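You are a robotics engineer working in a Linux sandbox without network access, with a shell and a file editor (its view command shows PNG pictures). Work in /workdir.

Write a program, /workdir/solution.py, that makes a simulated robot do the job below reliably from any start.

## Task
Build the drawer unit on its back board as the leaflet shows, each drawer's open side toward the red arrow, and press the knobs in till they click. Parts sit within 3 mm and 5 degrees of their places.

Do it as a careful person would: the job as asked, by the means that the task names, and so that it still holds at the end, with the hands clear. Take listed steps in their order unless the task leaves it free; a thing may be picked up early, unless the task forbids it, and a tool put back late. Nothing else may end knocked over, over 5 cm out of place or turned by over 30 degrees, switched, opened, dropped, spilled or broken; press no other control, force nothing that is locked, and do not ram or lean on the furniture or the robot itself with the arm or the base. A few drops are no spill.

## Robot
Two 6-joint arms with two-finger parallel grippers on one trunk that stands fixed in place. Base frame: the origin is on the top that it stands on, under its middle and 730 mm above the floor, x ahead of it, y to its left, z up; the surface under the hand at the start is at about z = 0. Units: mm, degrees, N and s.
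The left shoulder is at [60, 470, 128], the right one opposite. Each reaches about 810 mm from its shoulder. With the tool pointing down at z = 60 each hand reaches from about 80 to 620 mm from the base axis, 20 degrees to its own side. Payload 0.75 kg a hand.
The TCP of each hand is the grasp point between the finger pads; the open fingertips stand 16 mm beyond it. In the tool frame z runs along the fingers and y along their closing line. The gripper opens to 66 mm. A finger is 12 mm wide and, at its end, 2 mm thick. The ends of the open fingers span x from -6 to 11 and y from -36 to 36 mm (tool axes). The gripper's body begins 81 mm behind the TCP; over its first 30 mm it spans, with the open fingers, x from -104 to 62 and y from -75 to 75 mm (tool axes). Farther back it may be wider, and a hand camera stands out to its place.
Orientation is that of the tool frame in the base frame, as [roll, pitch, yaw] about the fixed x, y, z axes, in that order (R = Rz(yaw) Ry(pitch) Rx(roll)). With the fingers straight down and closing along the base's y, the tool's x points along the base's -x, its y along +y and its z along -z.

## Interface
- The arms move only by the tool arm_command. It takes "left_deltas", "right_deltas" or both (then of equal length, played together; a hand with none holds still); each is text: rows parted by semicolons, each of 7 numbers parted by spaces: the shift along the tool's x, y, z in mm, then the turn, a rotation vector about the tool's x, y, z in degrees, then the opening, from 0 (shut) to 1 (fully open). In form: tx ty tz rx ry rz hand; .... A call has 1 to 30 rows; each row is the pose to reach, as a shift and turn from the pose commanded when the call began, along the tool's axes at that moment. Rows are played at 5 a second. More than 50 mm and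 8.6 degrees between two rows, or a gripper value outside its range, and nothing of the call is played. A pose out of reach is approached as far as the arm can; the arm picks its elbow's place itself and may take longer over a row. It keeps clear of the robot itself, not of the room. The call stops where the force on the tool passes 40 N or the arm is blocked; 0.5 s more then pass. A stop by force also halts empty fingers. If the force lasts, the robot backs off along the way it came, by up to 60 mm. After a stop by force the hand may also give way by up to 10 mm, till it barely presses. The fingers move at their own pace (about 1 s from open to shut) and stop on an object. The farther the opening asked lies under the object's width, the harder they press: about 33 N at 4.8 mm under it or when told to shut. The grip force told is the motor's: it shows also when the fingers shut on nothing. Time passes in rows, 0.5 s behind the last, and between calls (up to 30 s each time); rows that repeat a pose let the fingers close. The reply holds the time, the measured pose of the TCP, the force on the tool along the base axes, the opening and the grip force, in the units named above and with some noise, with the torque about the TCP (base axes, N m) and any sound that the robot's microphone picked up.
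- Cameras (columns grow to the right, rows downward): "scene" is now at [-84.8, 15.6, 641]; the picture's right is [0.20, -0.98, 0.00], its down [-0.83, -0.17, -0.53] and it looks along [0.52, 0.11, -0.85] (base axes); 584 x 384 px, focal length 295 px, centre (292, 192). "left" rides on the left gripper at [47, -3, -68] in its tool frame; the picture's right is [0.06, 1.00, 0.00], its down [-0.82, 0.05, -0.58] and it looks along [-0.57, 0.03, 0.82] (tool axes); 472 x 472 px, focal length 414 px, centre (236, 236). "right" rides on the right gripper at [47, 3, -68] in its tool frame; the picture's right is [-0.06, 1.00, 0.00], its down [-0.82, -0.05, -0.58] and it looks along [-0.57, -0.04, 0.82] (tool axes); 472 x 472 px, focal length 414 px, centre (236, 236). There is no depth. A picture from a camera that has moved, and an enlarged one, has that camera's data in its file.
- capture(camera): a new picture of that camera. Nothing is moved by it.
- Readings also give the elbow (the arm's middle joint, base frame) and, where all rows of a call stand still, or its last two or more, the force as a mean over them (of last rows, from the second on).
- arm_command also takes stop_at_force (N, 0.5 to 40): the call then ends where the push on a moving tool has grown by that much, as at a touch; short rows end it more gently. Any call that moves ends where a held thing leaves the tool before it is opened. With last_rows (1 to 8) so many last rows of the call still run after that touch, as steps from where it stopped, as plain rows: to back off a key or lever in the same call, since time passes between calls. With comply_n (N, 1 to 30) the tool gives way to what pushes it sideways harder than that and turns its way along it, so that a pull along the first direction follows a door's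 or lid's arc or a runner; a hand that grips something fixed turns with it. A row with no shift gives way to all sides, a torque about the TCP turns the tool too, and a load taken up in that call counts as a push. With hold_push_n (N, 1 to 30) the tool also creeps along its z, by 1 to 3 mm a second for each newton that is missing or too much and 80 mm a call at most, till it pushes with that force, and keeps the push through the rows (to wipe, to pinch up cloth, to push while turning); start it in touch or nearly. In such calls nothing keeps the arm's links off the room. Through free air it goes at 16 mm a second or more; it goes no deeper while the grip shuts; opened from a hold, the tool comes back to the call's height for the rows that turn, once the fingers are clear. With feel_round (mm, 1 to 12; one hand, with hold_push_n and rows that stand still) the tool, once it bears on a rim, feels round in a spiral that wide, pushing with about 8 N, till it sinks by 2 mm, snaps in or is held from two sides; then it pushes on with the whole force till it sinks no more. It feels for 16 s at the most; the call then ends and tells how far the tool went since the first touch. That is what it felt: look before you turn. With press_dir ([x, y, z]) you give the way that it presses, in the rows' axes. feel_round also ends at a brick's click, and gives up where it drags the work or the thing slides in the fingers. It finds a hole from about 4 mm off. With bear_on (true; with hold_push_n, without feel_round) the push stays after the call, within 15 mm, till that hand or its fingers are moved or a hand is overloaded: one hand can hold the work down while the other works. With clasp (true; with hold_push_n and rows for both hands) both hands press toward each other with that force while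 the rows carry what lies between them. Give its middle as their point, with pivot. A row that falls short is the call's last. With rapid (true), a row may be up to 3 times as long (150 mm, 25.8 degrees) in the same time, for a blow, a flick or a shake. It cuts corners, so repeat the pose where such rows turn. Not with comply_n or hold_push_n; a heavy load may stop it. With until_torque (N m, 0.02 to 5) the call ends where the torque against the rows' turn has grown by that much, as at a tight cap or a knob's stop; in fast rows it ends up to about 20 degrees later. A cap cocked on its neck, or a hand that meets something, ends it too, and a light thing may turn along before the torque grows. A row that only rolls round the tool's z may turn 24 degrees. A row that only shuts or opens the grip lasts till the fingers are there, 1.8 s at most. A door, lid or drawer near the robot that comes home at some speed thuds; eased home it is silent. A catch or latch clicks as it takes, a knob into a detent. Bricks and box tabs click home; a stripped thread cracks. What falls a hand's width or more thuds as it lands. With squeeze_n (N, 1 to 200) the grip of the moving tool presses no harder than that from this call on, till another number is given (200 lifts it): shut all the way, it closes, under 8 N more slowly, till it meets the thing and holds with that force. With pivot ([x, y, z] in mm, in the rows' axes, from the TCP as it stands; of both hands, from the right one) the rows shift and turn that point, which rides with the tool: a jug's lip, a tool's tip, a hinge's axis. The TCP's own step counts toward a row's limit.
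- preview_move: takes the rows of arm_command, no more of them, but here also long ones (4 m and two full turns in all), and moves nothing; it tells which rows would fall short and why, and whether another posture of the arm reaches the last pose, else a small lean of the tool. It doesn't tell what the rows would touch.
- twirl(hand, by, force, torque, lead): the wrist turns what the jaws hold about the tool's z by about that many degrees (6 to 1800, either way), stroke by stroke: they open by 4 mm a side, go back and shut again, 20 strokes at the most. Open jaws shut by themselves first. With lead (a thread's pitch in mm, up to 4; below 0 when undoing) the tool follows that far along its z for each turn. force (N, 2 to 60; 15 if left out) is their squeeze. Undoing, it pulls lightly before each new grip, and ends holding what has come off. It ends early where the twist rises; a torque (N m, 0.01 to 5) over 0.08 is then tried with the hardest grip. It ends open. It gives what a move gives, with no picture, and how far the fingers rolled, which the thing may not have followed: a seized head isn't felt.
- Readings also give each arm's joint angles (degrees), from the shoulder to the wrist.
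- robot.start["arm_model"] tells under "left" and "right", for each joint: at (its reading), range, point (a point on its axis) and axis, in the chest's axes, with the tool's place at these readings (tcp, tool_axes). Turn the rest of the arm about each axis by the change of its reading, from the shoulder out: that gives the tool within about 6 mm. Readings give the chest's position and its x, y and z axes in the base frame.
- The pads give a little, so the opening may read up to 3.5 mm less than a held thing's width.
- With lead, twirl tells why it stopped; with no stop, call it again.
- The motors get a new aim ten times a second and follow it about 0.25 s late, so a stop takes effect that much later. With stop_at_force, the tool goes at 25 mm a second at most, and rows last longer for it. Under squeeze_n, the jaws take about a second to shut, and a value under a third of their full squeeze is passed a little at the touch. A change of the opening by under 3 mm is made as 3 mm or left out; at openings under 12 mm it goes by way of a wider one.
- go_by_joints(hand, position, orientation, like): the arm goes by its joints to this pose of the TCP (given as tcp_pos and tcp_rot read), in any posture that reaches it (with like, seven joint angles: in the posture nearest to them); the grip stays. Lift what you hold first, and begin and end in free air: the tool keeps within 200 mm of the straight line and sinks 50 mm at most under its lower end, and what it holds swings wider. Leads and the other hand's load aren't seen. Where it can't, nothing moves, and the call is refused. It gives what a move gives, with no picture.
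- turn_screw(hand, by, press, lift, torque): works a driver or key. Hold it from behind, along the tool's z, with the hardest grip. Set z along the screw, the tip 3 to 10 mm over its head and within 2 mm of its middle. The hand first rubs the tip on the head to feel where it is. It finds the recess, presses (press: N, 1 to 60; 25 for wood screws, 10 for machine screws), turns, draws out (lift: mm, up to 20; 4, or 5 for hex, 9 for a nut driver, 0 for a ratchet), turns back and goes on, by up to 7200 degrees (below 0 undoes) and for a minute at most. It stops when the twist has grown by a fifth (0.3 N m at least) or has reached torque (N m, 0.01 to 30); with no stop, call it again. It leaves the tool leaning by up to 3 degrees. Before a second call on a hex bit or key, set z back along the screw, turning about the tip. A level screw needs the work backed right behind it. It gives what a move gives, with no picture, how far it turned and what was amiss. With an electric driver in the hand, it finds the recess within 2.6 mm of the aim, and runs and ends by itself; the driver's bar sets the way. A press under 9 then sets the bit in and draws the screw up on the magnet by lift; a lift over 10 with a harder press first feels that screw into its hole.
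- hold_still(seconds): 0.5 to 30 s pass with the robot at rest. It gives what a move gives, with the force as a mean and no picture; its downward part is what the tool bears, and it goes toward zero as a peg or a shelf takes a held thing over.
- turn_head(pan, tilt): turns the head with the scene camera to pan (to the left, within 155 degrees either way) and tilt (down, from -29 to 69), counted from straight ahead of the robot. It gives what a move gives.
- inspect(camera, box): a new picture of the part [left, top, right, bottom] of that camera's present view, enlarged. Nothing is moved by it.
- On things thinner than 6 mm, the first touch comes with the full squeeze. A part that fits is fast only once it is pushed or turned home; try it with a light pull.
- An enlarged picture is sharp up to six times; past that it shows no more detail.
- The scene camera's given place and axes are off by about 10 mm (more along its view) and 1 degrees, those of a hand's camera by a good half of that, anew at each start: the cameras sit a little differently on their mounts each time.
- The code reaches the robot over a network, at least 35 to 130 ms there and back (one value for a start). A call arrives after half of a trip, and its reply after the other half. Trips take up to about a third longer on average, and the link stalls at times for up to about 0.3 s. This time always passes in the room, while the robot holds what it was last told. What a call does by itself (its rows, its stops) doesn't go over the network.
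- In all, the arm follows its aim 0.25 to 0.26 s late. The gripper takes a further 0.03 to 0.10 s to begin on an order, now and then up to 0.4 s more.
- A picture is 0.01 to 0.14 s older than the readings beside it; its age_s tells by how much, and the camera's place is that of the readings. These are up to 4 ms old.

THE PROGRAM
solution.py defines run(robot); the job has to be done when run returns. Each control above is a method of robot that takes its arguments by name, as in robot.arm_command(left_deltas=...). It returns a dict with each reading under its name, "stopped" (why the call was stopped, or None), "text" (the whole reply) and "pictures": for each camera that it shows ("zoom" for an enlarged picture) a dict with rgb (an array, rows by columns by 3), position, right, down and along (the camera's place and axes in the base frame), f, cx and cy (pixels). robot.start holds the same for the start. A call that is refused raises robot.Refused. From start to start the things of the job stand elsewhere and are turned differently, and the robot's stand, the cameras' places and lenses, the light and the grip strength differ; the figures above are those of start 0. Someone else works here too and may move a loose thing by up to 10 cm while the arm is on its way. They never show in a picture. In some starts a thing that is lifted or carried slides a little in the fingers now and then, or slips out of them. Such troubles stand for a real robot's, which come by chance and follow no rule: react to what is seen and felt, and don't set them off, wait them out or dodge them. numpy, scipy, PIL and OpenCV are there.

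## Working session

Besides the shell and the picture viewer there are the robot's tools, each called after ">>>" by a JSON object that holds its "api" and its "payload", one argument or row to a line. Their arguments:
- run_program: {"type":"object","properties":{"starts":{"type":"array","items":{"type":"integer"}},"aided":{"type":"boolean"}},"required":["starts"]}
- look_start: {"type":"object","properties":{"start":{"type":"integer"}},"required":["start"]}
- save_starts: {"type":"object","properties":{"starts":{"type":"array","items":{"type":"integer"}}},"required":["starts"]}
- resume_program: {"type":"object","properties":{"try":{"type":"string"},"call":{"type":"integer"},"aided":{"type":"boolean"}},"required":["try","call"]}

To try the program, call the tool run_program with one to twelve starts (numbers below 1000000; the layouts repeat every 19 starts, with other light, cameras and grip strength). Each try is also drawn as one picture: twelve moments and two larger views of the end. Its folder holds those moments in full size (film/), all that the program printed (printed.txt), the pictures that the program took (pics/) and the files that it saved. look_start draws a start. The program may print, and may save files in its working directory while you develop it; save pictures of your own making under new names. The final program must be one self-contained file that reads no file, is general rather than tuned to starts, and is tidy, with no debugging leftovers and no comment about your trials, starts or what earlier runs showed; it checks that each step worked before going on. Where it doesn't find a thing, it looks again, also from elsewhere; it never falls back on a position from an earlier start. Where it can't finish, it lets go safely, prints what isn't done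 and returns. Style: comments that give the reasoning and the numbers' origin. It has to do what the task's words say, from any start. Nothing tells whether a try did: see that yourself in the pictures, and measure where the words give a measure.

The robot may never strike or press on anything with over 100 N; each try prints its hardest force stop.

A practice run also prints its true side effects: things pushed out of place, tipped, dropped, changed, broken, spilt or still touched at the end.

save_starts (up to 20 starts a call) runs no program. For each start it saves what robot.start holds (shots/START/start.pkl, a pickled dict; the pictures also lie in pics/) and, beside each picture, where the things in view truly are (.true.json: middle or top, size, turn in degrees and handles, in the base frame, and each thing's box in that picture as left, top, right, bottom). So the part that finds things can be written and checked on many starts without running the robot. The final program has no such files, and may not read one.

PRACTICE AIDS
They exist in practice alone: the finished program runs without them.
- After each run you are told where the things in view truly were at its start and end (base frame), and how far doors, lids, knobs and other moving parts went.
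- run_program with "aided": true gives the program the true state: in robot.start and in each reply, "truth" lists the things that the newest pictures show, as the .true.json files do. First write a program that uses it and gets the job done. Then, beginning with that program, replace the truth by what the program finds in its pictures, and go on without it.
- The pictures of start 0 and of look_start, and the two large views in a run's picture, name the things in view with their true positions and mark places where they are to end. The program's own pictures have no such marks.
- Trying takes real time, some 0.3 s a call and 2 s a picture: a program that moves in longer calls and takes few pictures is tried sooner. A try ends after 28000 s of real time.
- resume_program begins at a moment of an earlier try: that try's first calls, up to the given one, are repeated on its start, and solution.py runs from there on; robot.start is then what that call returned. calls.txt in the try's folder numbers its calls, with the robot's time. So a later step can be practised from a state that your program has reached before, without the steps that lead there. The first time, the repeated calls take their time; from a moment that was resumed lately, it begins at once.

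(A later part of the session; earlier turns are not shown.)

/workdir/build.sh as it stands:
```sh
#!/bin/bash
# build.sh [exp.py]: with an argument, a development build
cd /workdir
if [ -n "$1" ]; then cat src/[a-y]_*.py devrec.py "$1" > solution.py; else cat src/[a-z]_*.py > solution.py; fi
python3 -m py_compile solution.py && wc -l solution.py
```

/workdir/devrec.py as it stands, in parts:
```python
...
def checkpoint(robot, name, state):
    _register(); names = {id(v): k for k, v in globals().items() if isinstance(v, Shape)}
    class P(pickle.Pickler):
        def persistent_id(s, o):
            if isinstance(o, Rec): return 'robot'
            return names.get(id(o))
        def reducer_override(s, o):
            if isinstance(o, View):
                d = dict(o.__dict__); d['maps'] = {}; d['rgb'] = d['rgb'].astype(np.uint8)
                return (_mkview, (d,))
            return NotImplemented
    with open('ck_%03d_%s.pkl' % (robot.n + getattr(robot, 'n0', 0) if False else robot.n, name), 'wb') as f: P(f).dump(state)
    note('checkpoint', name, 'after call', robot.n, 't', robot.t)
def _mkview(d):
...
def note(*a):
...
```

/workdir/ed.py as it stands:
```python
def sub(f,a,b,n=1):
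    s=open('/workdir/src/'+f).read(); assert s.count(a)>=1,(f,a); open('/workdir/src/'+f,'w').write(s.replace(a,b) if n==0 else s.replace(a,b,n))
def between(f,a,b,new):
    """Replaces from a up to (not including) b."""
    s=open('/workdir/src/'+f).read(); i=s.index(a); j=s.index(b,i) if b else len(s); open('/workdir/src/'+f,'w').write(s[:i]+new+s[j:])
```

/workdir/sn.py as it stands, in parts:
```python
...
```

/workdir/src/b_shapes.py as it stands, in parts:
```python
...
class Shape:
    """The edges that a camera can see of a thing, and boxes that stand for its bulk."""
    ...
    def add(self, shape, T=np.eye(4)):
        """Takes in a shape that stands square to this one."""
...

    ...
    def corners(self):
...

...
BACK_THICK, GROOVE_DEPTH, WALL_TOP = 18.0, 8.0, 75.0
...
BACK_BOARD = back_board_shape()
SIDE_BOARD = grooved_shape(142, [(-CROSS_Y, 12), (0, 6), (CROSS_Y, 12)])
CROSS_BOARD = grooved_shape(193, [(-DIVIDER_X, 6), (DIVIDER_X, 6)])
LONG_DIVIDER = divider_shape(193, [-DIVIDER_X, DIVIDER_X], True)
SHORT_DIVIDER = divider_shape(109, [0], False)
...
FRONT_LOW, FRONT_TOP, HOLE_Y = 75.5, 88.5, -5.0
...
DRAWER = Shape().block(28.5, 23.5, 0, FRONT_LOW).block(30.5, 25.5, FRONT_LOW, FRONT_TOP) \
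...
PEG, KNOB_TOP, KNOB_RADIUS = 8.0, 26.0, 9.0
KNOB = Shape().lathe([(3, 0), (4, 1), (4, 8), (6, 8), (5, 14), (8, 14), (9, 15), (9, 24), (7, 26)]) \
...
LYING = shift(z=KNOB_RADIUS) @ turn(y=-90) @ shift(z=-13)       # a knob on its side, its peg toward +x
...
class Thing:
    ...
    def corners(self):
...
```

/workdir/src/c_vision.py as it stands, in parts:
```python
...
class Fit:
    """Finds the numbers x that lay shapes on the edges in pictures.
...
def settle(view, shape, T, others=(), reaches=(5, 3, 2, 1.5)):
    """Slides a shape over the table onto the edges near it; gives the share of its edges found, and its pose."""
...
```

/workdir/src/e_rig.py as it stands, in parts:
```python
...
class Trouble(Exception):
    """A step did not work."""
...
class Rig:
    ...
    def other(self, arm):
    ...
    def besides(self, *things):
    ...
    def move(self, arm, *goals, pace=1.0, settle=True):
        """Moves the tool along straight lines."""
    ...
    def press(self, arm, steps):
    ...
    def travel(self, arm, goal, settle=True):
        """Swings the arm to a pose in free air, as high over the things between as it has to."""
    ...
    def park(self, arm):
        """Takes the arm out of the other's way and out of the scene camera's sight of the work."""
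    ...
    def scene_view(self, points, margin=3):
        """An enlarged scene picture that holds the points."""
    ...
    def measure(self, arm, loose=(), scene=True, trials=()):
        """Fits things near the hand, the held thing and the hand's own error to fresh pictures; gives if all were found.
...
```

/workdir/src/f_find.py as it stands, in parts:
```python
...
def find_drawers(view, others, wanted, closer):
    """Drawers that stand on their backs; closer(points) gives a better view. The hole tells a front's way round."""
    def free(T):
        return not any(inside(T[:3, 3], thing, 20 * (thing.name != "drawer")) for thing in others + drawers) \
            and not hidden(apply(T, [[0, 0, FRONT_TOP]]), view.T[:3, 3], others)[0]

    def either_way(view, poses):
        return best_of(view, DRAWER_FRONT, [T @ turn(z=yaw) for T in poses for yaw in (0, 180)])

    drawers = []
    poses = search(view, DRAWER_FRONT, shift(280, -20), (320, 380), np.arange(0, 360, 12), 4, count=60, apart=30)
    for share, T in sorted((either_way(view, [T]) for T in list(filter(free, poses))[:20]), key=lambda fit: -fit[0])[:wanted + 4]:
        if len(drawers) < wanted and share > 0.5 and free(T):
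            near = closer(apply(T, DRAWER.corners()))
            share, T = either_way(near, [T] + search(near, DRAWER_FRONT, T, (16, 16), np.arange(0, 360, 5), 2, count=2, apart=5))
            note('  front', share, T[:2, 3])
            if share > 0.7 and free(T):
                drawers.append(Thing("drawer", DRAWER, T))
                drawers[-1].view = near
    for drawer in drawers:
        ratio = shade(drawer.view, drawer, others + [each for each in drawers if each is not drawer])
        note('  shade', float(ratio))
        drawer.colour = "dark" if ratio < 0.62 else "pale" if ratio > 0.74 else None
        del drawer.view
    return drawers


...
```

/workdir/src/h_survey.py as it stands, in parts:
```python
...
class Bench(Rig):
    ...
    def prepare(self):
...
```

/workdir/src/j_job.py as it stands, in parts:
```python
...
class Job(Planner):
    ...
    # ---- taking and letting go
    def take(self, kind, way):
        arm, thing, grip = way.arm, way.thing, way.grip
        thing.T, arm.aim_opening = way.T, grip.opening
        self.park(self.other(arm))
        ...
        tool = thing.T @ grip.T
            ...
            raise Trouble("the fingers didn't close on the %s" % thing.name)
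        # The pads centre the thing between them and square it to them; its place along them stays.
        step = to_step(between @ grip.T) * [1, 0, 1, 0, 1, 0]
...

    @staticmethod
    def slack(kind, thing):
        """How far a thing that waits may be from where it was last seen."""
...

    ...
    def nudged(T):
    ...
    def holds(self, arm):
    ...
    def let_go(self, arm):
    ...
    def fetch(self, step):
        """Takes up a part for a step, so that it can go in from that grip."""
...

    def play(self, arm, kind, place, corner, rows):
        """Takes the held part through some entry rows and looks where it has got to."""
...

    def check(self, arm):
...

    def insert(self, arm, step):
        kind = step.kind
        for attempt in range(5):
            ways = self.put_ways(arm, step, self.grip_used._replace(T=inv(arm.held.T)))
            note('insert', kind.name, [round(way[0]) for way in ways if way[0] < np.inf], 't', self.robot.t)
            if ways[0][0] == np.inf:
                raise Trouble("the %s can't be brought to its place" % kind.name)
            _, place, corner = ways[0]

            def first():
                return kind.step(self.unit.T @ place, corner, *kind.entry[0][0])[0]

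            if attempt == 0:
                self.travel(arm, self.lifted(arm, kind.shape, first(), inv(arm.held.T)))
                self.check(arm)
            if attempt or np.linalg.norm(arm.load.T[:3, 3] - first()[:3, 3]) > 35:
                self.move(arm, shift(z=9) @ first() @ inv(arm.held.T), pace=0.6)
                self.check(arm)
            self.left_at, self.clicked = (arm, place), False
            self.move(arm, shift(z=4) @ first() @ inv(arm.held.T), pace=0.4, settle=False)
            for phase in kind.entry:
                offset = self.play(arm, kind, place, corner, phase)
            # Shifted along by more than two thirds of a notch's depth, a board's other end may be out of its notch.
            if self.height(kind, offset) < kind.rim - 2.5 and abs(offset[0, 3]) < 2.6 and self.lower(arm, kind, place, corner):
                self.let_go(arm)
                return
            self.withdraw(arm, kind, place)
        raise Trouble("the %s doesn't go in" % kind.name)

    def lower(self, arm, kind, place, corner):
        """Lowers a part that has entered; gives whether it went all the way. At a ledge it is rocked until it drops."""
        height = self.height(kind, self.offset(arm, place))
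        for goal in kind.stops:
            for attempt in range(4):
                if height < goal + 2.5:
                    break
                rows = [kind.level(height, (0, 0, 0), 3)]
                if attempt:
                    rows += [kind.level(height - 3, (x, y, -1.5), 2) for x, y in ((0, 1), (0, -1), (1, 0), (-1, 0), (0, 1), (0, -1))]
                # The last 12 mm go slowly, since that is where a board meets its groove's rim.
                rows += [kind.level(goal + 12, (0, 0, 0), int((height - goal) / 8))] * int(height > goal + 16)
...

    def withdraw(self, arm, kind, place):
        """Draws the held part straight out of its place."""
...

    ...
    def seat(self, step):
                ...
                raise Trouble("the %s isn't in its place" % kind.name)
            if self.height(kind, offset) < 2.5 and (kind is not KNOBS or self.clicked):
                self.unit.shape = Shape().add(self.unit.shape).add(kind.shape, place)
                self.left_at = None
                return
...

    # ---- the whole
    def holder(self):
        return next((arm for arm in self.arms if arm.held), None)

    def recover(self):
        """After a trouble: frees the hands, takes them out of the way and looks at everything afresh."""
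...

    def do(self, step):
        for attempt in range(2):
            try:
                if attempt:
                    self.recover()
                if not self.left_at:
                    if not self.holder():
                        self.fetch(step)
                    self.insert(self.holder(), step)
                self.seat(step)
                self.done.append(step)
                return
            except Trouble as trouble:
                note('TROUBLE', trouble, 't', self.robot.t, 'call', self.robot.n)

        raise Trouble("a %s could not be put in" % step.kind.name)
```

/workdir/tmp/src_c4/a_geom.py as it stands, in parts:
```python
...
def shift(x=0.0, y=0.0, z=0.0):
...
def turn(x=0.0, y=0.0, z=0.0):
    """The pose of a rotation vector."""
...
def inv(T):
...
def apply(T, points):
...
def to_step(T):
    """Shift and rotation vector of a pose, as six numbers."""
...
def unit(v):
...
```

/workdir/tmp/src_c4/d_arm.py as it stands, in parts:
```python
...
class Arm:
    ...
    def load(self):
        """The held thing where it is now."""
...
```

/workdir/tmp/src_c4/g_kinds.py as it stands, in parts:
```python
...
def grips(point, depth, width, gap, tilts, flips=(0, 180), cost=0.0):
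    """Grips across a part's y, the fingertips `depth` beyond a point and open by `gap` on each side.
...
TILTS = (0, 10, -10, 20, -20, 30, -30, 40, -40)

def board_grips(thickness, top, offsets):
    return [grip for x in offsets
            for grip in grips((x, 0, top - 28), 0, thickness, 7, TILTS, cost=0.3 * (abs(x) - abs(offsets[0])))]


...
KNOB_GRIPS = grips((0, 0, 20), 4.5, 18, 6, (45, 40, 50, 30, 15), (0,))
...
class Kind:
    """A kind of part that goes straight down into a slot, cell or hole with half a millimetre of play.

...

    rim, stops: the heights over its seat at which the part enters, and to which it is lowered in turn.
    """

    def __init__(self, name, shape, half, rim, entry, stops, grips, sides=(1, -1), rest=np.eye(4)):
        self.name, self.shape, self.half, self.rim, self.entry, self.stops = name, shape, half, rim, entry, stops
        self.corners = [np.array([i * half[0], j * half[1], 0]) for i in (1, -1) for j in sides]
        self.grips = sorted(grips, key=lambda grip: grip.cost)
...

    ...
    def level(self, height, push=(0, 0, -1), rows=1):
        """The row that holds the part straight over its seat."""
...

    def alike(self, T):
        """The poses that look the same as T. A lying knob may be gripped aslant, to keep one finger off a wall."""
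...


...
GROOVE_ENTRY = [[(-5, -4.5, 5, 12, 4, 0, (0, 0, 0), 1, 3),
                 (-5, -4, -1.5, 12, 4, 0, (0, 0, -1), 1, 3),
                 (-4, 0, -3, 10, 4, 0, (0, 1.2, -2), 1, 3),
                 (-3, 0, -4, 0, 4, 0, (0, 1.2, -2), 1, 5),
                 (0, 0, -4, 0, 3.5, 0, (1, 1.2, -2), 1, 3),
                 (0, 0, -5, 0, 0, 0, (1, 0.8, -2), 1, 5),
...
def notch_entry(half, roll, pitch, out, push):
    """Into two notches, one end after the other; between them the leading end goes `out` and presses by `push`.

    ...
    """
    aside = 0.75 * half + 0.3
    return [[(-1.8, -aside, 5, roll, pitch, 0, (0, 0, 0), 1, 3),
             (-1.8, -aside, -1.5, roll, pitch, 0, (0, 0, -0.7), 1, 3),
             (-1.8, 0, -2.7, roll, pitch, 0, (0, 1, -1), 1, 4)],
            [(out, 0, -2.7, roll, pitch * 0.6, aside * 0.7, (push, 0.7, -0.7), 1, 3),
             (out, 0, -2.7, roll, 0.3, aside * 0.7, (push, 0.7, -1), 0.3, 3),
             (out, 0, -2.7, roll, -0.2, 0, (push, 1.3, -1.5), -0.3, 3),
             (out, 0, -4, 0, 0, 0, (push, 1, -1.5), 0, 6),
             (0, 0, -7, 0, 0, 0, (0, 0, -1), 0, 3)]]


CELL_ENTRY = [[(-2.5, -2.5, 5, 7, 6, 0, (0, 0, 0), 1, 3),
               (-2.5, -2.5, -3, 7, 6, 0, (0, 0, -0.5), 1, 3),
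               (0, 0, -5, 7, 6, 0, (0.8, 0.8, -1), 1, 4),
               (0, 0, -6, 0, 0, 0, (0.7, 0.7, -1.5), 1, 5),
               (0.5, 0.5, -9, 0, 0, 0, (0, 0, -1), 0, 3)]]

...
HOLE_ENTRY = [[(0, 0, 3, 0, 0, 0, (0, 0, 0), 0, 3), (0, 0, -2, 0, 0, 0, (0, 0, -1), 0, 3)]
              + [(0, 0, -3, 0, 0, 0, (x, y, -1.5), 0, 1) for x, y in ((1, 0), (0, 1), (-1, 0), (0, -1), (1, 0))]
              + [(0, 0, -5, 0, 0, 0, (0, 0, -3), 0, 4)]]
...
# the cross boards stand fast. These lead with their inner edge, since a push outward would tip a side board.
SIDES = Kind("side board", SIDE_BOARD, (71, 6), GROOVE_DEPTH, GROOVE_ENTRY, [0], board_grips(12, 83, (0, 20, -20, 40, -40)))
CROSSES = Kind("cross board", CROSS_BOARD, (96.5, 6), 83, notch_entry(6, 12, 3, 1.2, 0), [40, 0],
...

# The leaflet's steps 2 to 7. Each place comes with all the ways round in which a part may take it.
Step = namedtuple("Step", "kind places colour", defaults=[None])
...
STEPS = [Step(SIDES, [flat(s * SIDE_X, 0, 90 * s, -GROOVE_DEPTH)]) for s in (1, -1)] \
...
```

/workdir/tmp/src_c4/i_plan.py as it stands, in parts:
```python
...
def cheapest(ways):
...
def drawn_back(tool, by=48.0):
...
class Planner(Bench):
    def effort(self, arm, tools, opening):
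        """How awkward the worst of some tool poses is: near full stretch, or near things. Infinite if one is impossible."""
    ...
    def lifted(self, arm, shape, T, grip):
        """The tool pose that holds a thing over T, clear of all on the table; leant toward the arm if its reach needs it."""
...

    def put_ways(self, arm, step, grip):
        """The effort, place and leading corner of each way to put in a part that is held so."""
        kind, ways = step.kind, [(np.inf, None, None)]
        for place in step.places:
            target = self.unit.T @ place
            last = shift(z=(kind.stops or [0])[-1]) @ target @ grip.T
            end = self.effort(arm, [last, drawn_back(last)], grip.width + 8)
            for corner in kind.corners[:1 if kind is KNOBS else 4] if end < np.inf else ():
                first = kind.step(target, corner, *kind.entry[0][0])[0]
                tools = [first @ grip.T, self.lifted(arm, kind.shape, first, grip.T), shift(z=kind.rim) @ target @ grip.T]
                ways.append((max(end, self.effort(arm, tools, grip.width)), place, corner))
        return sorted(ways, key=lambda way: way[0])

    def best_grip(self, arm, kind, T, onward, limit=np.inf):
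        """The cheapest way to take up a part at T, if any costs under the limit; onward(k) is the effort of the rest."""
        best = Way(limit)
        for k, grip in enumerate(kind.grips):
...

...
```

View /workdir/tmp/a.png

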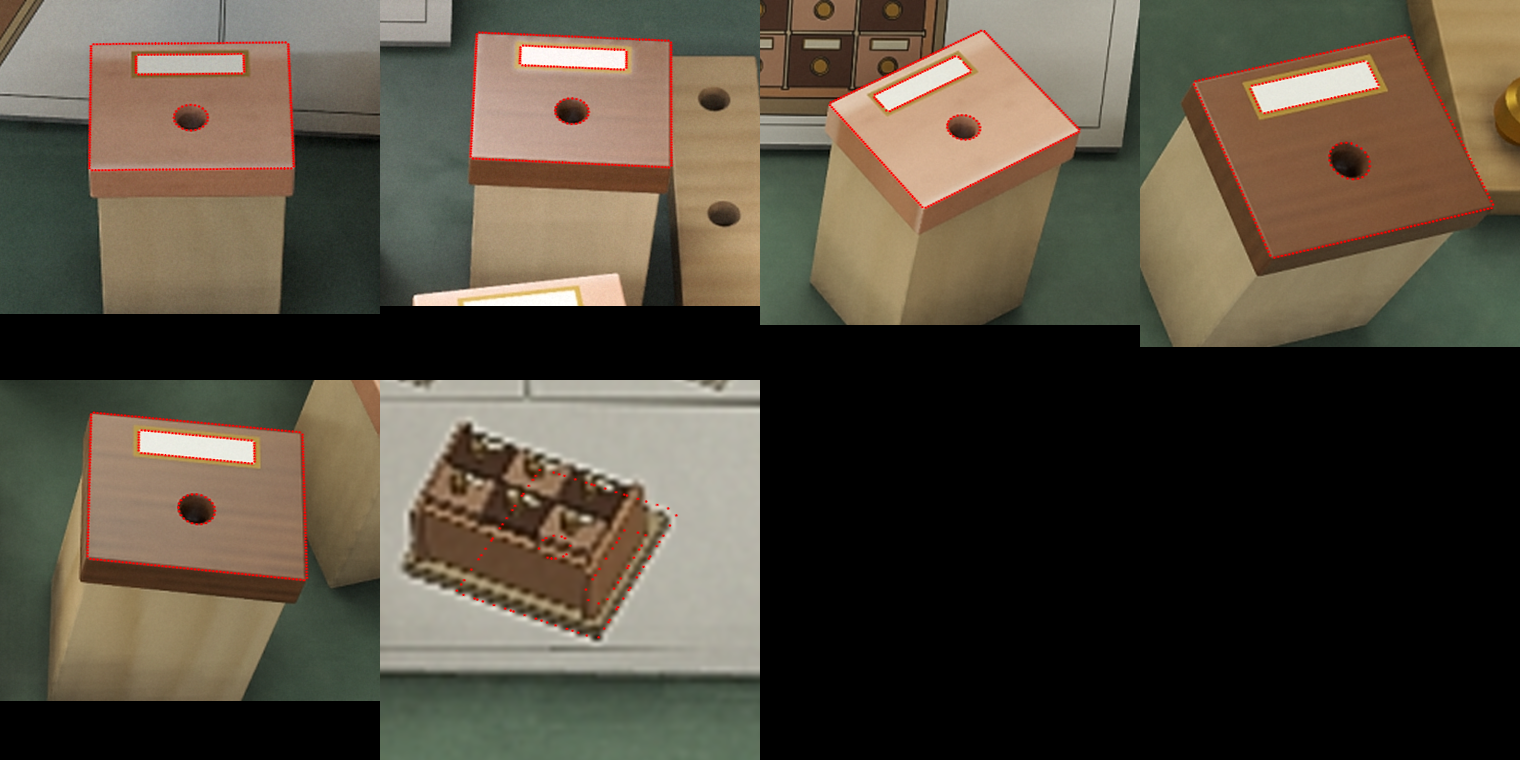

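```bash
cd /workdir && python3 - <<'E'
from ed import *
sub('f_find.py','''            if share > 0.7 and free(T):''','''            if share > 0.65 and free(T) and settle(near, DRAWER, T, others + drawers, (2, 1.5))[0] > 0.55:''')
# kinds
sub('g_kinds.py','''    rim, stops: the heights over its seat at which the part enters, and to which it is lowered in turn.
    """

    def __init__(self, name, shape, half, rim, entry, stops, grips, sides=(1, -1), rest=np.eye(4)):
        self.name, self.shape, self.half, self.rim, self.entry, self.stops = name, shape, half, rim, entry, stops
''','''    rim, pauses, drops: the heights over its seat at which the part enters, at which it is looked at on its way
    down, and from which it may be left to slide home where the fingers have no room to follow.
    """

    def __init__(self, name, shape, half, rim, entry, grips, pauses=(), drops=(0,), sides=(1, -1), rest=np.eye(4)):
        self.name, self.shape, self.half, self.rim, self.entry = name, shape, half, rim, entry
        self.pauses, self.drops = pauses, drops
''')
sub('g_kinds.py','''    def alike(self, T):''','''    def height(self, offset):
        """How high the part's highest lower corner is, from its pose as seen from its seat."""
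        return max(apply(offset, [corner, -corner])[:, 2].max() for corner in self.corners)

    def fault(self, phase, offset, corner):
        """0 if a phase of the entry has worked; else by how much to shift it along, outward, at the next try."""
        along, across, up = (apply(offset, corner) - corner) * [*np.sign(corner[:2]), 1] - [0, 0, self.rim]
        if phase < len(self.entry) - 1:
            # The corner has stayed on top of the wall, or has gone down beside the notch and on past it.
            return -1.3 if up > -1.2 else 1.3 if across > 2.2 else 0
        # The other end has stayed on top, or the part is shifted by over two thirds of a notch's depth.
        return 0.8 if self.height(offset) > self.rim - 2.5 else -0.3 * along if abs(along) > 2.6 else 0

    def alike(self, T):''')
between('g_kinds.py','''    aside = 0.75 * half + 0.3''','CELL_ENTRY =','''    aside = 0.75 * half + 0.3
    # The corner is dipped without a push, since in free air a newton moves the soft arm by 3 to 4 mm.
    return [[(-1.4, -aside, 3, roll, pitch, 0, (0, 0, 0), 1, 2),
             (-1.4, -aside, -3, roll, pitch, 0, (0, 0, 0), 1, 4),
             (-1.4, -aside / 2, -2.7, roll, pitch, 0, (0, 0.2, -0.7), 1, 2),
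             (-1.4, 0, -2.7, roll, pitch, 0, (0, 1, -1), 1, 3)],
            [(out, 0, -2.7, roll, pitch * 0.6, aside * 0.7, (push, 0.7, -0.7), 1, 3),
             (out, 0, -2.7, roll, 0.3, aside * 0.7, (push, 0.7, -1), 0.3, 3),
             (out, 0, -2.7, roll, -0.2, 0, (push, 1.3, -1.5), -0.3, 3),
             (out, 0, -4, 0, 0, 0, (push, 1, -1.5), 0, 6)]
            # Swept to and fro, an end that has missed its notch still finds it.
            + [(out / 2, 0, -6, 0, 0, 0, (0, side, -1), -0.4, 3) for side in (-1, 1)]
            + [(0, 0, -8, 0, 0, 0, (0, 0, -0.5), 0, 2)]]


''')
between('g_kinds.py','SIDES = Kind(','# The leaflet','''SIDES = Kind("side board", SIDE_BOARD, (71, 6), GROOVE_DEPTH, GROOVE_ENTRY, board_grips(12, 83, 28, (0, 14, -14, 28, -28, 42, -42)))
CROSSES = Kind("cross board", CROSS_BOARD, (96.5, 6), 83, notch_entry(6, 12, 3, 1.2, 0),
               board_grips(12, 83, 28, (0, 20, -20)), (40,), (0, 5), sides=(1,))
LONGS = Kind("long divider", LONG_DIVIDER, (96.5, 3), WALL_TOP, notch_entry(3, 15, 3, 1.2, 0),
             board_grips(6, 75, 28, (0,)), (40,), (0, 8, 16))
# A short divider's slot meets the long one's at half height.
SHORTS = Kind("short divider", SHORT_DIVIDER, (54.5, 3), WALL_TOP, notch_entry(3, 15, 5, 0, 1),
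              board_grips(6, 75, 22, (26, -26)), (28,), (0, 8, 16, 24))
# A drawer is let go while the fingers are still clear of its neighbours' fronts, and slides down by itself.
DRAWERS = Kind("drawer", DRAWER, (28.5, 23.5), WALL_TOP, CELL_ENTRY,
               grips((0, 0, FRONT_TOP - 13), 0, 51, 7.5, TILTS) + grips((0, 0, FRONT_TOP - 10), 0, 51, 4, TILTS, cost=8),
               drops=(6, 12, 18, 24))
KNOBS = Kind("knob", KNOB, (3, 3), PEG, HOLE_ENTRY, KNOB_GRIPS, sides=(1,), rest=LYING)

''')
sub('g_kinds.py','def board_grips(thickness, top, offsets):','def board_grips(thickness, top, depth, offsets):')
sub('g_kinds.py','grips((x, 0, top - 28), 0,','grips((x, 0, top - depth), 0,')
between('i_plan.py','    def put_ways(','    def best_grip(','''    def put_ways(self, arm, step, grip):
        """The effort, place, leading corner and height of letting go of each way to put in a part that is held so."""
        kind, ways = step.kind, [(np.inf, None, None, None)]
        for place in step.places:
            target, end = self.unit.T @ place, (np.inf, None)
            for drop in kind.drops:
                last, cost = shift(z=drop) @ target @ grip.T, 0.7 * (drop - kind.drops[0])
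                if cost < end[0]:
                    end = cheapest([end, (cost + self.effort(arm, [last, drawn_back(last)], grip.width + 8), drop)])
            for corner in kind.corners[:1 if kind is KNOBS else 4] if end[0] < np.inf else ():
                first = kind.step(target, corner, *kind.entry[0][0])[0]
                tools = [first @ grip.T, self.lifted(arm, kind.shape, first, grip.T), shift(z=kind.rim) @ target @ grip.T]
                ways.append((end[0] + self.effort(arm, tools, grip.width), place, corner, end[1]))
        return sorted(ways, key=lambda way: way[0])

''')
# job
between('j_job.py','    def take(self, kind, way):','''        # The pads centre''','''    def seize(self, kind, way):
        """Shuts the fingers on a thing; gives where it was in the tool's frame just before."""
        arm, thing, grip = way.arm, way.thing, way.grip
        thing.T, arm.aim_opening = way.T, grip.opening
        self.park(self.other(arm))
        self.travel(arm, drawn_back(thing.T @ grip.T))
        if not self.measure(arm, [(thing, self.slack(kind, thing))], scene=False, trials=self.nudged(thing.T)):
            raise Trouble("a %s isn't where it was" % thing.name)
        tool = thing.T @ grip.T
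        self.move(arm, drawn_back(tool, 26), tool, pace=0.4)
        note('  at grip', to_step(inv(tool) @ arm.tool))
        if (inv(tool) @ arm.tool)[2, 3] < -5:
            raise Trouble("the fingers landed on something")
        between = inv(arm.tool) @ thing.T
        self.grip(arm, 0)
        note('  width', arm.opening)
        self.grip_used = grip
        if not self.holds(arm):
            raise Trouble("the fingers didn't close on the %s" % thing.name)
        return between

    def take(self, kind, way):
        arm, thing, grip = way.arm, way.thing, way.grip
        between = self.seize(kind, way)
''')
between('j_job.py','''    @staticmethod
    def height(kind, offset):''','    def play(','')
between('j_job.py','    def insert(self, arm, step):','    def withdraw(','''    def insert(self, arm, step):
        kind, place, corner = step.kind, None, None
        for attempt in range(6):
            ways = [way for way in self.put_ways(arm, step, self.grip_used._replace(T=inv(arm.held.T))) if way[0] < np.inf]
            note('insert', kind.name, [(round(way[0]), way[3]) for way in ways][:4], 't', self.robot.t)
            if not ways:
                raise Trouble("the %s can't be brought to its place" % kind.name)
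            # Each corner leads twice; the second try makes up for what went wrong in the first.
            ways = [way for way in ways if way[1] is place] or [way for way in ways if way[1] is ways[0][1]]
            if attempt % 2 == 0:
                ways, nudges = [way for way in ways if way[2] is not corner] or ways, np.zeros(len(kind.entry))
            else:
                ways = [way for way in ways if way[2] is corner] or ways
            near = ways[0][1] is place
            _, place, corner, drop = ways[0]

            def first():
                return kind.step(self.unit.T @ place, corner, *kind.entry[0][0])[0]

            if not near:
                self.travel(arm, self.lifted(arm, kind.shape, first(), inv(arm.held.T)))
                self.check(arm)
            if near or np.linalg.norm(arm.load.T[:3, 3] - first()[:3, 3]) > 18:
                self.move(arm, shift(z=8) @ first() @ inv(arm.held.T), pace=0.6)
                self.check(arm)
            self.left_at, self.clicked = (arm, place), False
            for phase, rows in enumerate(kind.entry):
                offset = self.play(arm, kind, place, corner, [(along + nudges[phase], *rest) for along, *rest in rows])
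                fault = kind.fault(phase, offset, corner)
                nudges[phase] += fault
                if fault:
                    note('  FAULT', phase, float(fault))
                    break
            if not fault and (kind is KNOBS or self.lower(arm, kind, place, corner, drop)):
                self.let_go(arm)
                return
            self.withdraw(arm, kind, place)
            if kind in (CROSSES, LONGS) and self.leaning():
                raise Trouble("a side board leans")
        raise Trouble("the %s doesn't go in" % kind.name)

    def lower(self, arm, kind, place, corner, drop):
        """Lowers a part that has entered; gives whether it went all the way. At a ledge it is rocked until it sinks."""
        height = kind.height(self.offset(arm, place))
        for goal in (*kind.pauses, drop):
            for attempt in range(4):
                if height < goal + 2.5 + 2 * bool(goal):
                    break
                rows = [kind.level(height, (0, 0, 0), 2)]
                if attempt:
                    rows += [kind.level(height - 3, (x, y, -1.5), 2) for x, y in ((0, 1), (0, -1), (1, 0), (-1, 0), (0, 1), (0, -1))]
                # The last 12 mm go slowly, since that is where a board meets its groove's rim.
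                rows += [kind.level(goal + 12, (0, 0, 0), int((height - goal) / 8))] * int(height > goal + 16)
                rows += [kind.level(goal, (0, 0, -1.5 * (goal == 0)), count) for count in (4, 2)]
                height = kind.height(self.play(arm, kind, place, corner, rows))
            if height > goal + 2.5 + 2 * bool(goal):
                return False
        return True

''')
sub('j_job.py','''            if self.height(kind, offset) < 2.5 and (kind is not KNOBS or self.clicked):
                self.unit.shape = Shape().add(self.unit.shape).add(kind.shape, place)
''','''            if kind.height(offset) < 2.5 and (kind is not KNOBS or self.clicked):
                self.done.append((kind, place))
                self.unit.shape = self.assembly()
''')
sub('j_job.py','''    # ---- the whole
''','''    def assembly(self, without=None):
        """The shape of the back board with the parts that are in."""
        shape = Shape().add(BACK_BOARD)
        for kind, place in self.done:
            if place is not without:
                shape.add(kind.shape, place)
        return shape

    def leaning(self):
        """The side boards that lean, each with its place. Pushed over by more than 4 degrees, one wedges in its groove."""
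        view, found = self.scene_view(self.unit.corners, margin=8), []
        for _, place in self.done[:2]:
            seat = self.unit.T @ place
            others = [Thing("unit", self.assembly(place), self.unit.T)] + [part for arm in self.arms for part in arm.blinds] \\
                + [arm.load for arm in self.arms if arm.held]
            fit = max((Fit([(view, SIDE_BOARD, lambda x: (view.T, seat @ turn(x=x[0])), others)], [5], (4, 2.5, 1.5), [start])
                       for start in (0, 3, 6, 9, -4)), key=lambda fit: fit.merit)
            note('  lean', fit.x, fit.hits, fit.expected)
            if abs(fit.x[0]) > 1.5 and fit.share > 0.7 and fit.hits[0] > 30:
                found.append((Thing(SIDES.name, SIDE_BOARD, seat @ turn(x=fit.x[0])), place))
        return found

    def straighten(self):
        """Takes each side board that leans by its top and stands it upright."""
        for _ in range(3):
            boards = self.leaning()
            if not boards:
                return
            board, place = boards[0]
            self.unit.shape, self.things = self.assembly(place), self.things + [board]
            try:
                way = cheapest(self.best_grip(arm, SIDES, board.T, lambda k: 0) for arm in self.arms if not arm.held)
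                if not way.arm:
                    raise Trouble("no hand reaches a side board that leans")
                self.seize(SIDES, way._replace(thing=board))
                seat = self.unit.T @ place
                self.press(way.arm, [(seat @ way.grip.T, [0, 0, -2], seat[:3, 3], rows) for rows in (7, 3)])
                self.let_go(way.arm)
            finally:
                self.unit.shape, self.things = self.assembly(), self.besides(board)
        raise Trouble("a side board doesn't stay upright")

    # ---- the whole
''')
between('j_job.py','    def do(self, step):',None,'''    def do(self, step):
        count = len(self.done)
        for attempt in range(2):
            try:
                if attempt:
                    self.recover()
                if len(self.done) == count:
                    if not self.left_at:
                        if not self.holder():
                            self.fetch(step)
                        self.insert(self.holder(), step)
                    self.seat(step)
                if step.kind not in (DRAWERS, KNOBS):
                    self.straighten()
                return
            except Trouble as trouble:
                note('TROUBLE', trouble, 't', self.robot.t, 'call', self.robot.n)

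        raise Trouble("a %s could not be put in" % step.kind.name)
''')
sub('j_job.py','''            if kind in (CROSSES, LONGS) and self.leaning():
                raise Trouble("a side board leans")
''','')
E
cat > exp.py <<'E'
def go(robot):
    job=Job(robot); job.prepare(); checkpoint(robot,'ready',job)
    for k,step in enumerate(STEPS[:15]):
        job.do(step); checkpoint(robot,'s%d'%k,job)
E
./build.sh exp.py; grep -n "stops\|self.height" src/*.py; cat tw.py | head -40
```

```text
1884 solution.py
src/g_kinds.py:77:        return 0.8 if self.height(offset) > self.rim - 2.5 else -0.3 * along if abs(along) > 2.6 else 0
from dv import *
L=pickle.load(open('tmp/layouts.pkl','rb'))
class R: pass
def world(n):
    r=R(); r.start=pickle.load(open(f'shots/{n}/start.pkl','rb')); r.t=0; j=Job(r); th=L[n]
    b=[t for t in th if 'back' in t['name']][0]; j.unit=Thing('unit',BACK_BOARD,flat(*b['centre'][:2],b['yaw'],18)@shift(y=-12.5)); j.things.append(j.unit)
    ry=[t for t in th if 'divider' in t['name'] or 'side' in t['name']][0]['centre'][1]
    j.things+=[Thing(a,s,shift(330,ry)@T) for (a,s),T in zip(RACK_ORDER,RACK_PLACES)]
    for t in th:
        if 'drawer' in t['name']: d=Thing('drawer',DRAWER,flat(*t['centre'][:2],t['yaw'])); d.colour='dark' if 'dark' in t['name'] else 'pale'; j.things.append(d)
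    j.things+=[Thing('strip',STRIP,shift(335,ry-600)),Thing('tray',TRAY,shift(330,ry-760)),Thing('leaflet',LEAFLET,shift(490,b['centre'][1]+20)@LEAFLET_LEAN)]
    rng=np.random.default_rng(n)
    for k in range(6):
        if k in (0,4): T=shift(210+50*k,ry-600)@STANDING
        else:
            for _ in range(200):
                T=flat(210+50*k+rng.uniform(-10,10),ry-600-rng.uniform(25,95),rng.uniform(0,360))@LYING
                if clearance(apply(T,KNOB.cloud(3)),j.things)>2: break
        j.things.append(Thing('knob',KNOB,T))
    for a in j.arms: a.q=a.reach(shift(300,a.shoulder[1],260)@DOWN)
    return j
if __name__=='__main__':
  for n in eval(sys.argv[1]):
    j=world(n); t=time.time(); out=[]
    for step in STEPS:
        kind=step.kind; s=''
        for _ in range(3):
            way=j.plan(step,[th for th in j.named(kind.name) if th.colour==step.colour])
            if not way.arm: s+='NONE'; break
            s+='%s%.0f/%d'%(way.arm.side[0],way.cost,round(180-lean(way.T@way.grip.T)))
            if way.spot is None: j.things.remove(way.thing); break
            way.thing.T=way.spot; s+='>'
        if kind is KNOBS: a,T=j.over(apply(j.unit.T@step.places[0],[0,0,28])); s+='p%s%.0f'%(a.side[0],180-lean(T))
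        out.append(s); j.unit.shape=Shape().add(j.unit.shape).add(kind.shape,step.places[0])
    print(n,' '.join(out),'%.1fs'%(time.time()-t),flush=True)
```

```bash
cd /workdir && sed -i 's/if isinstance(v, Shape)}/if isinstance(v, (Shape, Kind))}/' devrec.py && ./build.sh exp.py && python3 tw.py "[0,12,15]"
```

```text
1884 solution.py
0 l4/0 l0/0 l4/0 l0/0 l0/0 l0/0 l0/0 l12/10 l8/10 l23/30 l26/10 l36/40 l36/40 r11/40pl8 r17/50pl8 r15/50pl8 r18/15pl8 r20/40pl8 r26/25pl8 15.7s
12 l4/0 l0/0 l4/0 l0/0 l0/0 l0/0 l0/0 l4/10 l0/0 l8/10 l26/0 l32/30 l25/30 r9/15pl8 r10/15pl8 l12/40pl8 l19/45pl8 r46/0>l8/45pl8 r54/20>l8/45pl8 27.0s
15 l56/20 l4/0 l12/10 l3/0 l4/10 l11/10 l0/0 r16/30 r10/10 r0/0 r34/30 r19/10 r8/0 r10/30pl8 r10/30pl16 r9/15pr8 r19/40pl8 r43/0>r8/45pl8 r51/0>r8/45pr8 39.9s
```

>>> {"api": "run_program", "payload": {
  "starts": [0,2,12,15]
}}

```text
start 0: the program ran to its end; ended at 469 s after 305 calls; force stops 0; side effects: cab drawer4 is still touched; picture: runs/017_start0/film.png
truly, at the start (base frame, mm): grooved back board middle [241.0, 149.0, 9.0], turned -15.0 degrees; short divider middle [207.0, 385.0, 46.0], turned -90.0 degrees; short divider middle [248.0, 385.0, 46.0], turned -90.0 degrees; long divider middle [289.0, 385.0, 46.0], turned -90.0 degrees; cross board middle [330.0, 385.0, 50.0], turned -90.0 degrees; cross board middle [371.0, 385.0, 50.0], turned -90.0 degrees; side board middle [412.0, 385.0, 50.0], turned -90.0 degrees; side board middle [453.0, 385.0, 50.0], turned -90.0 degrees; pale drawer middle [155.0, -26.0, 44.0], turned -102.0 degrees; dark drawer middle [170.0, -136.0, 44.0], turned -119.0 degrees; pale drawer middle [301.0, -169.0, 44.0], turned -86.0 degrees; dark drawer middle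 [274.0, -24.0, 44.0], turned -114.0 degrees; pale drawer middle [434.0, 46.0, 44.0], turned -83.0 degrees; dark drawer middle [425.0, -52.0, 44.0], turned -55.0 degrees; brass knob middle [210.0, -215.0, 23.0], turned 90.0 degrees; brass knob middle [220.0, -264.0, 9.0], turned 30.0 degrees
truly, at the end (base frame, mm): grooved back board middle [235.0, 153.0, 9.0], turned -14.0 degrees; short divider middle [264.0, 134.0, 56.0], turned 76.0 degrees; short divider middle [201.0, 149.0, 56.0], turned 76.0 degrees; long divider middle [233.0, 141.0, 56.0], turned -14.0 degrees; cross board middle [246.0, 197.0, 52.0], turned 166.0 degrees; cross board middle [219.0, 86.0, 52.0], turned -14.0 degrees; side board middle [329.0, 118.0, 52.0], turned 76.0 degrees; side board middle [136.0, 165.0, 52.0], turned -104.0 degrees; pale drawer middle [155.0, -26.0, 44.0], turned -102.0 degrees; dark drawer middle [170.0, -136.0, 44.0], turned -119.0 degrees; pale drawer middle [301.0, -169.0, 44.0], turned -86.0 degrees; dark drawer middle [181.0, 187.0, 134.0], turned -14.0 degrees; pale drawer middle [434.0, 46.0, 44.0], turned -83.0 degrees; dark drawer middle [425.0, -52.0, 44.0], turned -55.0 degrees; brass knob middle [210.0, -215.0, 23.0], turned 90.0 degrees; brass knob middle [220.0, -264.0, 9.0], turned 30.0 degrees
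Trouble('a drawer could not be put in')
real 744 sim 469 calls 305

start 2: the program ran to its end; ended at 491 s after 308 calls; force stops 0; side effects: cab upright2 is still touched; picture: runs/017_start2/film.png
truly, at the start (base frame, mm): grooved back board middle [252.0, 99.0, 9.0], turned -87.0 degrees; short divider middle [207.0, 335.0, 46.0], turned -90.0 degrees; short divider middle [248.0, 335.0, 46.0], turned -90.0 degrees; long divider middle [289.0, 335.0, 46.0], turned -90.0 degrees; cross board middle [330.0, 335.0, 50.0], turned -90.0 degrees; cross board middle [371.0, 335.0, 50.0], turned -90.0 degrees; side board middle [412.0, 335.0, 50.0], turned -90.0 degrees; side board middle [453.0, 335.0, 50.0], turned -90.0 degrees; pale drawer middle [121.0, -76.0, 44.0], turned 32.0 degrees; dark drawer middle [212.0, -161.0, 44.0], turned -76.0 degrees; pale drawer middle [335.0, -203.0, 44.0], turned -83.0 degrees; dark drawer middle [318.0, -110.0, 44.0], turned -90.0 degrees; pale drawer middle [420.0, 6.0, 44.0], turned -89.0 degrees; dark drawer middle [420.0, -93.0, 44.0], turned -115.0 degrees; brass knob middle [210.0, -265.0, 23.0], turned 90.0 degrees; brass knob middle [207.0, -336.0, 9.0], turned -4.0 degrees
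truly, at the end (base frame, mm): grooved back board middle [250.0, 99.0, 9.0], turned -87.0 degrees; short divider middle [240.0, 85.0, 140.0], turned 3.0 degrees; short divider middle [248.0, 335.0, 46.0], turned -90.0 degrees; long divider middle [238.0, 99.0, 56.0], turned -87.0 degrees; cross board middle [295.0, 103.0, 52.0], turned 93.0 degrees; cross board middle [181.0, 95.0, 52.0], turned -87.0 degrees; side board middle [243.0, 0.0, 52.0], turned 3.0 degrees; side board middle [232.0, 198.0, 52.0], turned -177.0 degrees; pale drawer middle [121.0, -76.0, 44.0], turned 32.0 degrees; dark drawer middle [212.0, -161.0, 44.0], turned -76.0 degrees; pale drawer middle [335.0, -203.0, 44.0], turned -83.0 degrees; dark drawer middle [318.0, -110.0, 44.0], turned -90.0 degrees; pale drawer middle [420.0, 6.0, 44.0], turned -89.0 degrees; dark drawer middle [420.0, -93.0, 44.0], turned -115.0 degrees; brass knob middle [210.0, -265.0, 23.0], turned 90.0 degrees; brass knob middle [207.0, -336.0, 9.0], turned -4.0 degrees
Trouble('a short divider could not be put in')
real 772 sim 491 calls 308

start 12: the program ran to its end; ended at 449 s after 288 calls; force stops 0; side effects: none; picture: runs/017_start12/film.png
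truly, at the start (base frame, mm): grooved back board middle [270.0, 236.0, 9.0], turned 149.0 degrees; short divider middle [207.0, 485.0, 46.0], turned -90.0 degrees; short divider middle [248.0, 485.0, 46.0], turned -90.0 degrees; long divider middle [289.0, 485.0, 46.0], turned -90.0 degrees; cross board middle [330.0, 485.0, 50.0], turned -90.0 degrees; cross board middle [371.0, 485.0, 50.0], turned -90.0 degrees; side board middle [412.0, 485.0, 50.0], turned -90.0 degrees; side board middle [453.0, 485.0, 50.0], turned -90.0 degrees; pale drawer middle [30.0, 166.0, 44.0], turned -55.0 degrees; dark drawer middle [151.0, -21.0, 44.0], turned -79.0 degrees; pale drawer middle [304.0, -44.0, 44.0], turned -82.0 degrees; dark drawer middle [274.0, 39.0, 44.0], turned -85.0 degrees; pale drawer middle [389.0, 32.0, 44.0], turned -93.0 degrees; dark drawer middle [399.0, -59.0, 44.0], turned -93.0 degrees; brass knob middle [210.0, -115.0, 23.0], turned 90.0 degrees; brass knob middle [198.0, -206.0, 9.0], turned 109.0 degrees
truly, at the end (base frame, mm): grooved back board middle [268.0, 239.0, 9.0], turned 150.0 degrees; short divider middle [302.0, 235.0, 56.0], turned -120.0 degrees; long divider middle [274.0, 251.0, 56.0], turned -30.0 degrees; cross board middle [245.0, 201.0, 52.0], turned -30.0 degrees; cross board middle [303.0, 300.0, 52.0], turned 150.0 degrees; side board middle [189.0, 300.0, 52.0], turned -120.0 degrees; side board middle [360.0, 200.0, 52.0], turned 60.0 degrees; pale drawer middle [30.0, 166.0, 44.0], turned -55.0 degrees; dark drawer middle [151.0, -21.0, 44.0], turned -79.0 degrees; pale drawer middle [304.0, -44.0, 44.0], turned -82.0 degrees; dark drawer middle [315.0, 194.0, 62.0], turned 149.0 degrees; pale drawer middle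 [389.0, 32.0, 44.0], turned -93.0 degrees; dark drawer middle [399.0, -59.0, 44.0], turned -93.0 degrees; brass knob middle [210.0, -115.0, 23.0], turned 90.0 degrees; brass knob middle [198.0, -206.0, 9.0], turned 109.0 degrees; brass knob middle [252.0, -185.0, 9.0], turned -128.0 degrees
Trouble('a drawer could not be put in')
real 710 sim 448 calls 288

start 15: the program ran to its end; ended at 106 s after 63 calls; force stops 0; side effects: cab side1 is still touched; picture: runs/017_start15/film.png
truly, at the start (base frame, mm): grooved back board middle [274.0, 12.0, 9.0], turned -94.0 degrees; short divider middle [207.0, 285.0, 46.0], turned -90.0 degrees; short divider middle [248.0, 285.0, 46.0], turned -90.0 degrees; long divider middle [289.0, 285.0, 46.0], turned -90.0 degrees; cross board middle [330.0, 285.0, 50.0], turned -90.0 degrees; cross board middle [371.0, 285.0, 50.0], turned -90.0 degrees; side board middle [412.0, 285.0, 50.0], turned -90.0 degrees; side board middle [453.0, 285.0, 50.0], turned -90.0 degrees; pale drawer middle [107.0, -63.0, 44.0], turned -67.0 degrees; dark drawer middle [171.0, -234.0, 44.0], turned -76.0 degrees; pale drawer middle [344.0, -241.0, 44.0], turned -76.0 degrees; dark drawer middle [290.0, -156.0, 44.0], turned -96.0 degrees; pale drawer middle [431.0, -128.0, 44.0], turned -58.0 degrees; dark drawer middle [432.0, -240.0, 44.0], turned 162.0 degrees; brass knob middle [210.0, -315.0, 23.0], turned 90.0 degrees; brass knob middle [222.0, -363.0, 9.0], turned 61.0 degrees
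truly, at the end (base frame, mm): grooved back board middle [274.0, 12.0, 9.0], turned -93.0 degrees; short divider middle [207.0, 285.0, 46.0], turned -90.0 degrees; long divider middle [289.0, 285.0, 46.0], turned -90.0 degrees; cross board middle [330.0, 285.0, 50.0], turned -90.0 degrees; cross board middle [371.0, 285.0, 50.0], turned -90.0 degrees; side board middle [412.0, 285.0, 50.0], turned -90.0 degrees; side board middle [257.0, -85.0, 53.0], turned -3.0 degrees; pale drawer middle [107.0, -63.0, 44.0], turned -67.0 degrees; dark drawer middle [171.0, -234.0, 44.0], turned -76.0 degrees; pale drawer middle [344.0, -241.0, 44.0], turned -76.0 degrees; dark drawer middle [290.0, -156.0, 44.0], turned -96.0 degrees; pale drawer middle [431.0, -128.0, 44.0], turned -58.0 degrees; dark drawer middle [432.0, -240.0, 44.0], turned 162.0 degrees; brass knob middle [210.0, -315.0, 23.0], turned 90.0 degrees; brass knob middle [222.0, -363.0, 9.0], turned 61.0 degrees; brass knob middle [291.0, -374.0, 9.0], turned 111.0 degrees
Trouble('a side board could not be put in')
real 138 sim 106 calls 63
```

```bash
cd /workdir; for s in 0 2 12 15; do echo == $s; python3 sn.py 17 $s '' '' 'TROUBLE,FAULT,drawers,checkpoint' | cut -c1-110 | sed 's/checkpoint //; s/after call //' | tr '\n' ';'; echo; done; python3 sn.py 17 15 'insert' '' | head -40
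```

```text
== 0
drawers [(([143., -42.]), -102, 'pale'), (([288., -186.]), -87, 'pale'), (([422., 28.]), -84, 'pale'), (([157.;ready 32 t 58.7;s0 55 t 95.0;s1 78 t 131.0;  FAULT 0 -1.3;s2 117 t 186.3;  FAULT 0 1.3;s3 155 t 235.9;s4 186 t 279.0;s5 218 t 328.2;TROUBLE the unit or the held part isn't where it should be t 363.1 call 237;drawers [(([422., 28.]), -84, 'pale'), (([143., -42.]), -102, 'pale'), (([288., -186.]), -87, 'pale'), (([157.;s6 267 t 400.3;  FAULT 0 0.8;TROUBLE the left arm stopped: a row was out of reach t 440.6 call 290;drawers [(([288., -186.]), -87, 'pale'), (([422., 28.]), -84, 'pale'), (([143., -42.]), -102, 'pale'), (([157.;TROUBLE the left arm stopped: a row was out of reach t 468.6 call 305;
== 2
drawers [(([200., -162.]), -77, 'dark'), (([109., -76.]), 32, 'pale'), (([322., -205.]), -84, 'pale'), (([408.;ready 32 t 60.0;s0 56 t 103.9;s1 78 t 137.4;s2 112 t 196.7;s3 143 t 238.2;s4 174 t 281.0;  FAULT 1 0.9;  FAULT 1 0.8;  FAULT 1 0.8;  FAULT 1 -2.7;TROUBLE the unit or the held part isn't where it should be t 400.7 call 250;drawers [(([109., -76.]), 32, 'pale'), (([200., -162.]), -77, 'dark'), (([322., -205.]), -84, 'pale'), (([408.;  FAULT 0 1.3;  FAULT 0 1.3;  FAULT 0 1.3;  FAULT 0 1.3;  FAULT 0 1.3;  FAULT 0 1.3;TROUBLE the short divider doesn't go in t 491.1 call 308;
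== 12
drawers [(([289., 29.]), -86, 'dark'), (([404., 22.]), -94, 'pale'), (([318., -53.]), -83, 'pale'), (([414., -;ready 32 t 57.7;s0 54 t 88.5;s1 78 t 129.1;s2 110 t 174.6;s3 143 t 222.8;s4 174 t 267.4;s5 208 t 317.4;  FAULT 1 0.8;s6 255 t 390.2;s7 278 t 433.5;TROUBLE the left arm stopped: a row was out of reach t 437.0 call 279;drawers [(([404., 22.]), -94, 'pale'), (([318., -53.]), -83, 'pale'), (([414., -70.]), -94, 'dark'), (([46., 1;TROUBLE the left arm stopped: a row was out of reach t 448.5 call 288;
== 15
drawers [(([443., -143.]), -59, 'pale'), (([120., -74.]), -68, 'pale'), (([355., -255.]), -76, 'pale'), (([303;ready 44 t 64.6;TROUBLE the left arm stopped: a row was out of reach t 105.0 call 62;TROUBLE the left arm stopped: a row was out of reach t 105.8 call 63;
insert side board [(24, 0), (24, 0)] t 81.7
  m 84/87 529/550 131/132 0/0 |0.2 -0.0 -0.2 0.0 0.6 -0.1
  m 84/87 529/550 131/132 0/0 |0.2 -0.0 -0.2 0.0 0.6 -0.1
  m 4/4 343/343 126/134 0/0 |0.0 -0.0 0.0 0.1 0.1 0.0
  m 4/4 343/343 126/134 0/0 |0.0 -0.0 0.0 0.1 0.1 0.0
TROUBLE the left arm stopped: a row was out of reach t 105.0 call 62
TROUBLE the left arm stopped: a row was out of reach t 105.8 call 63
```

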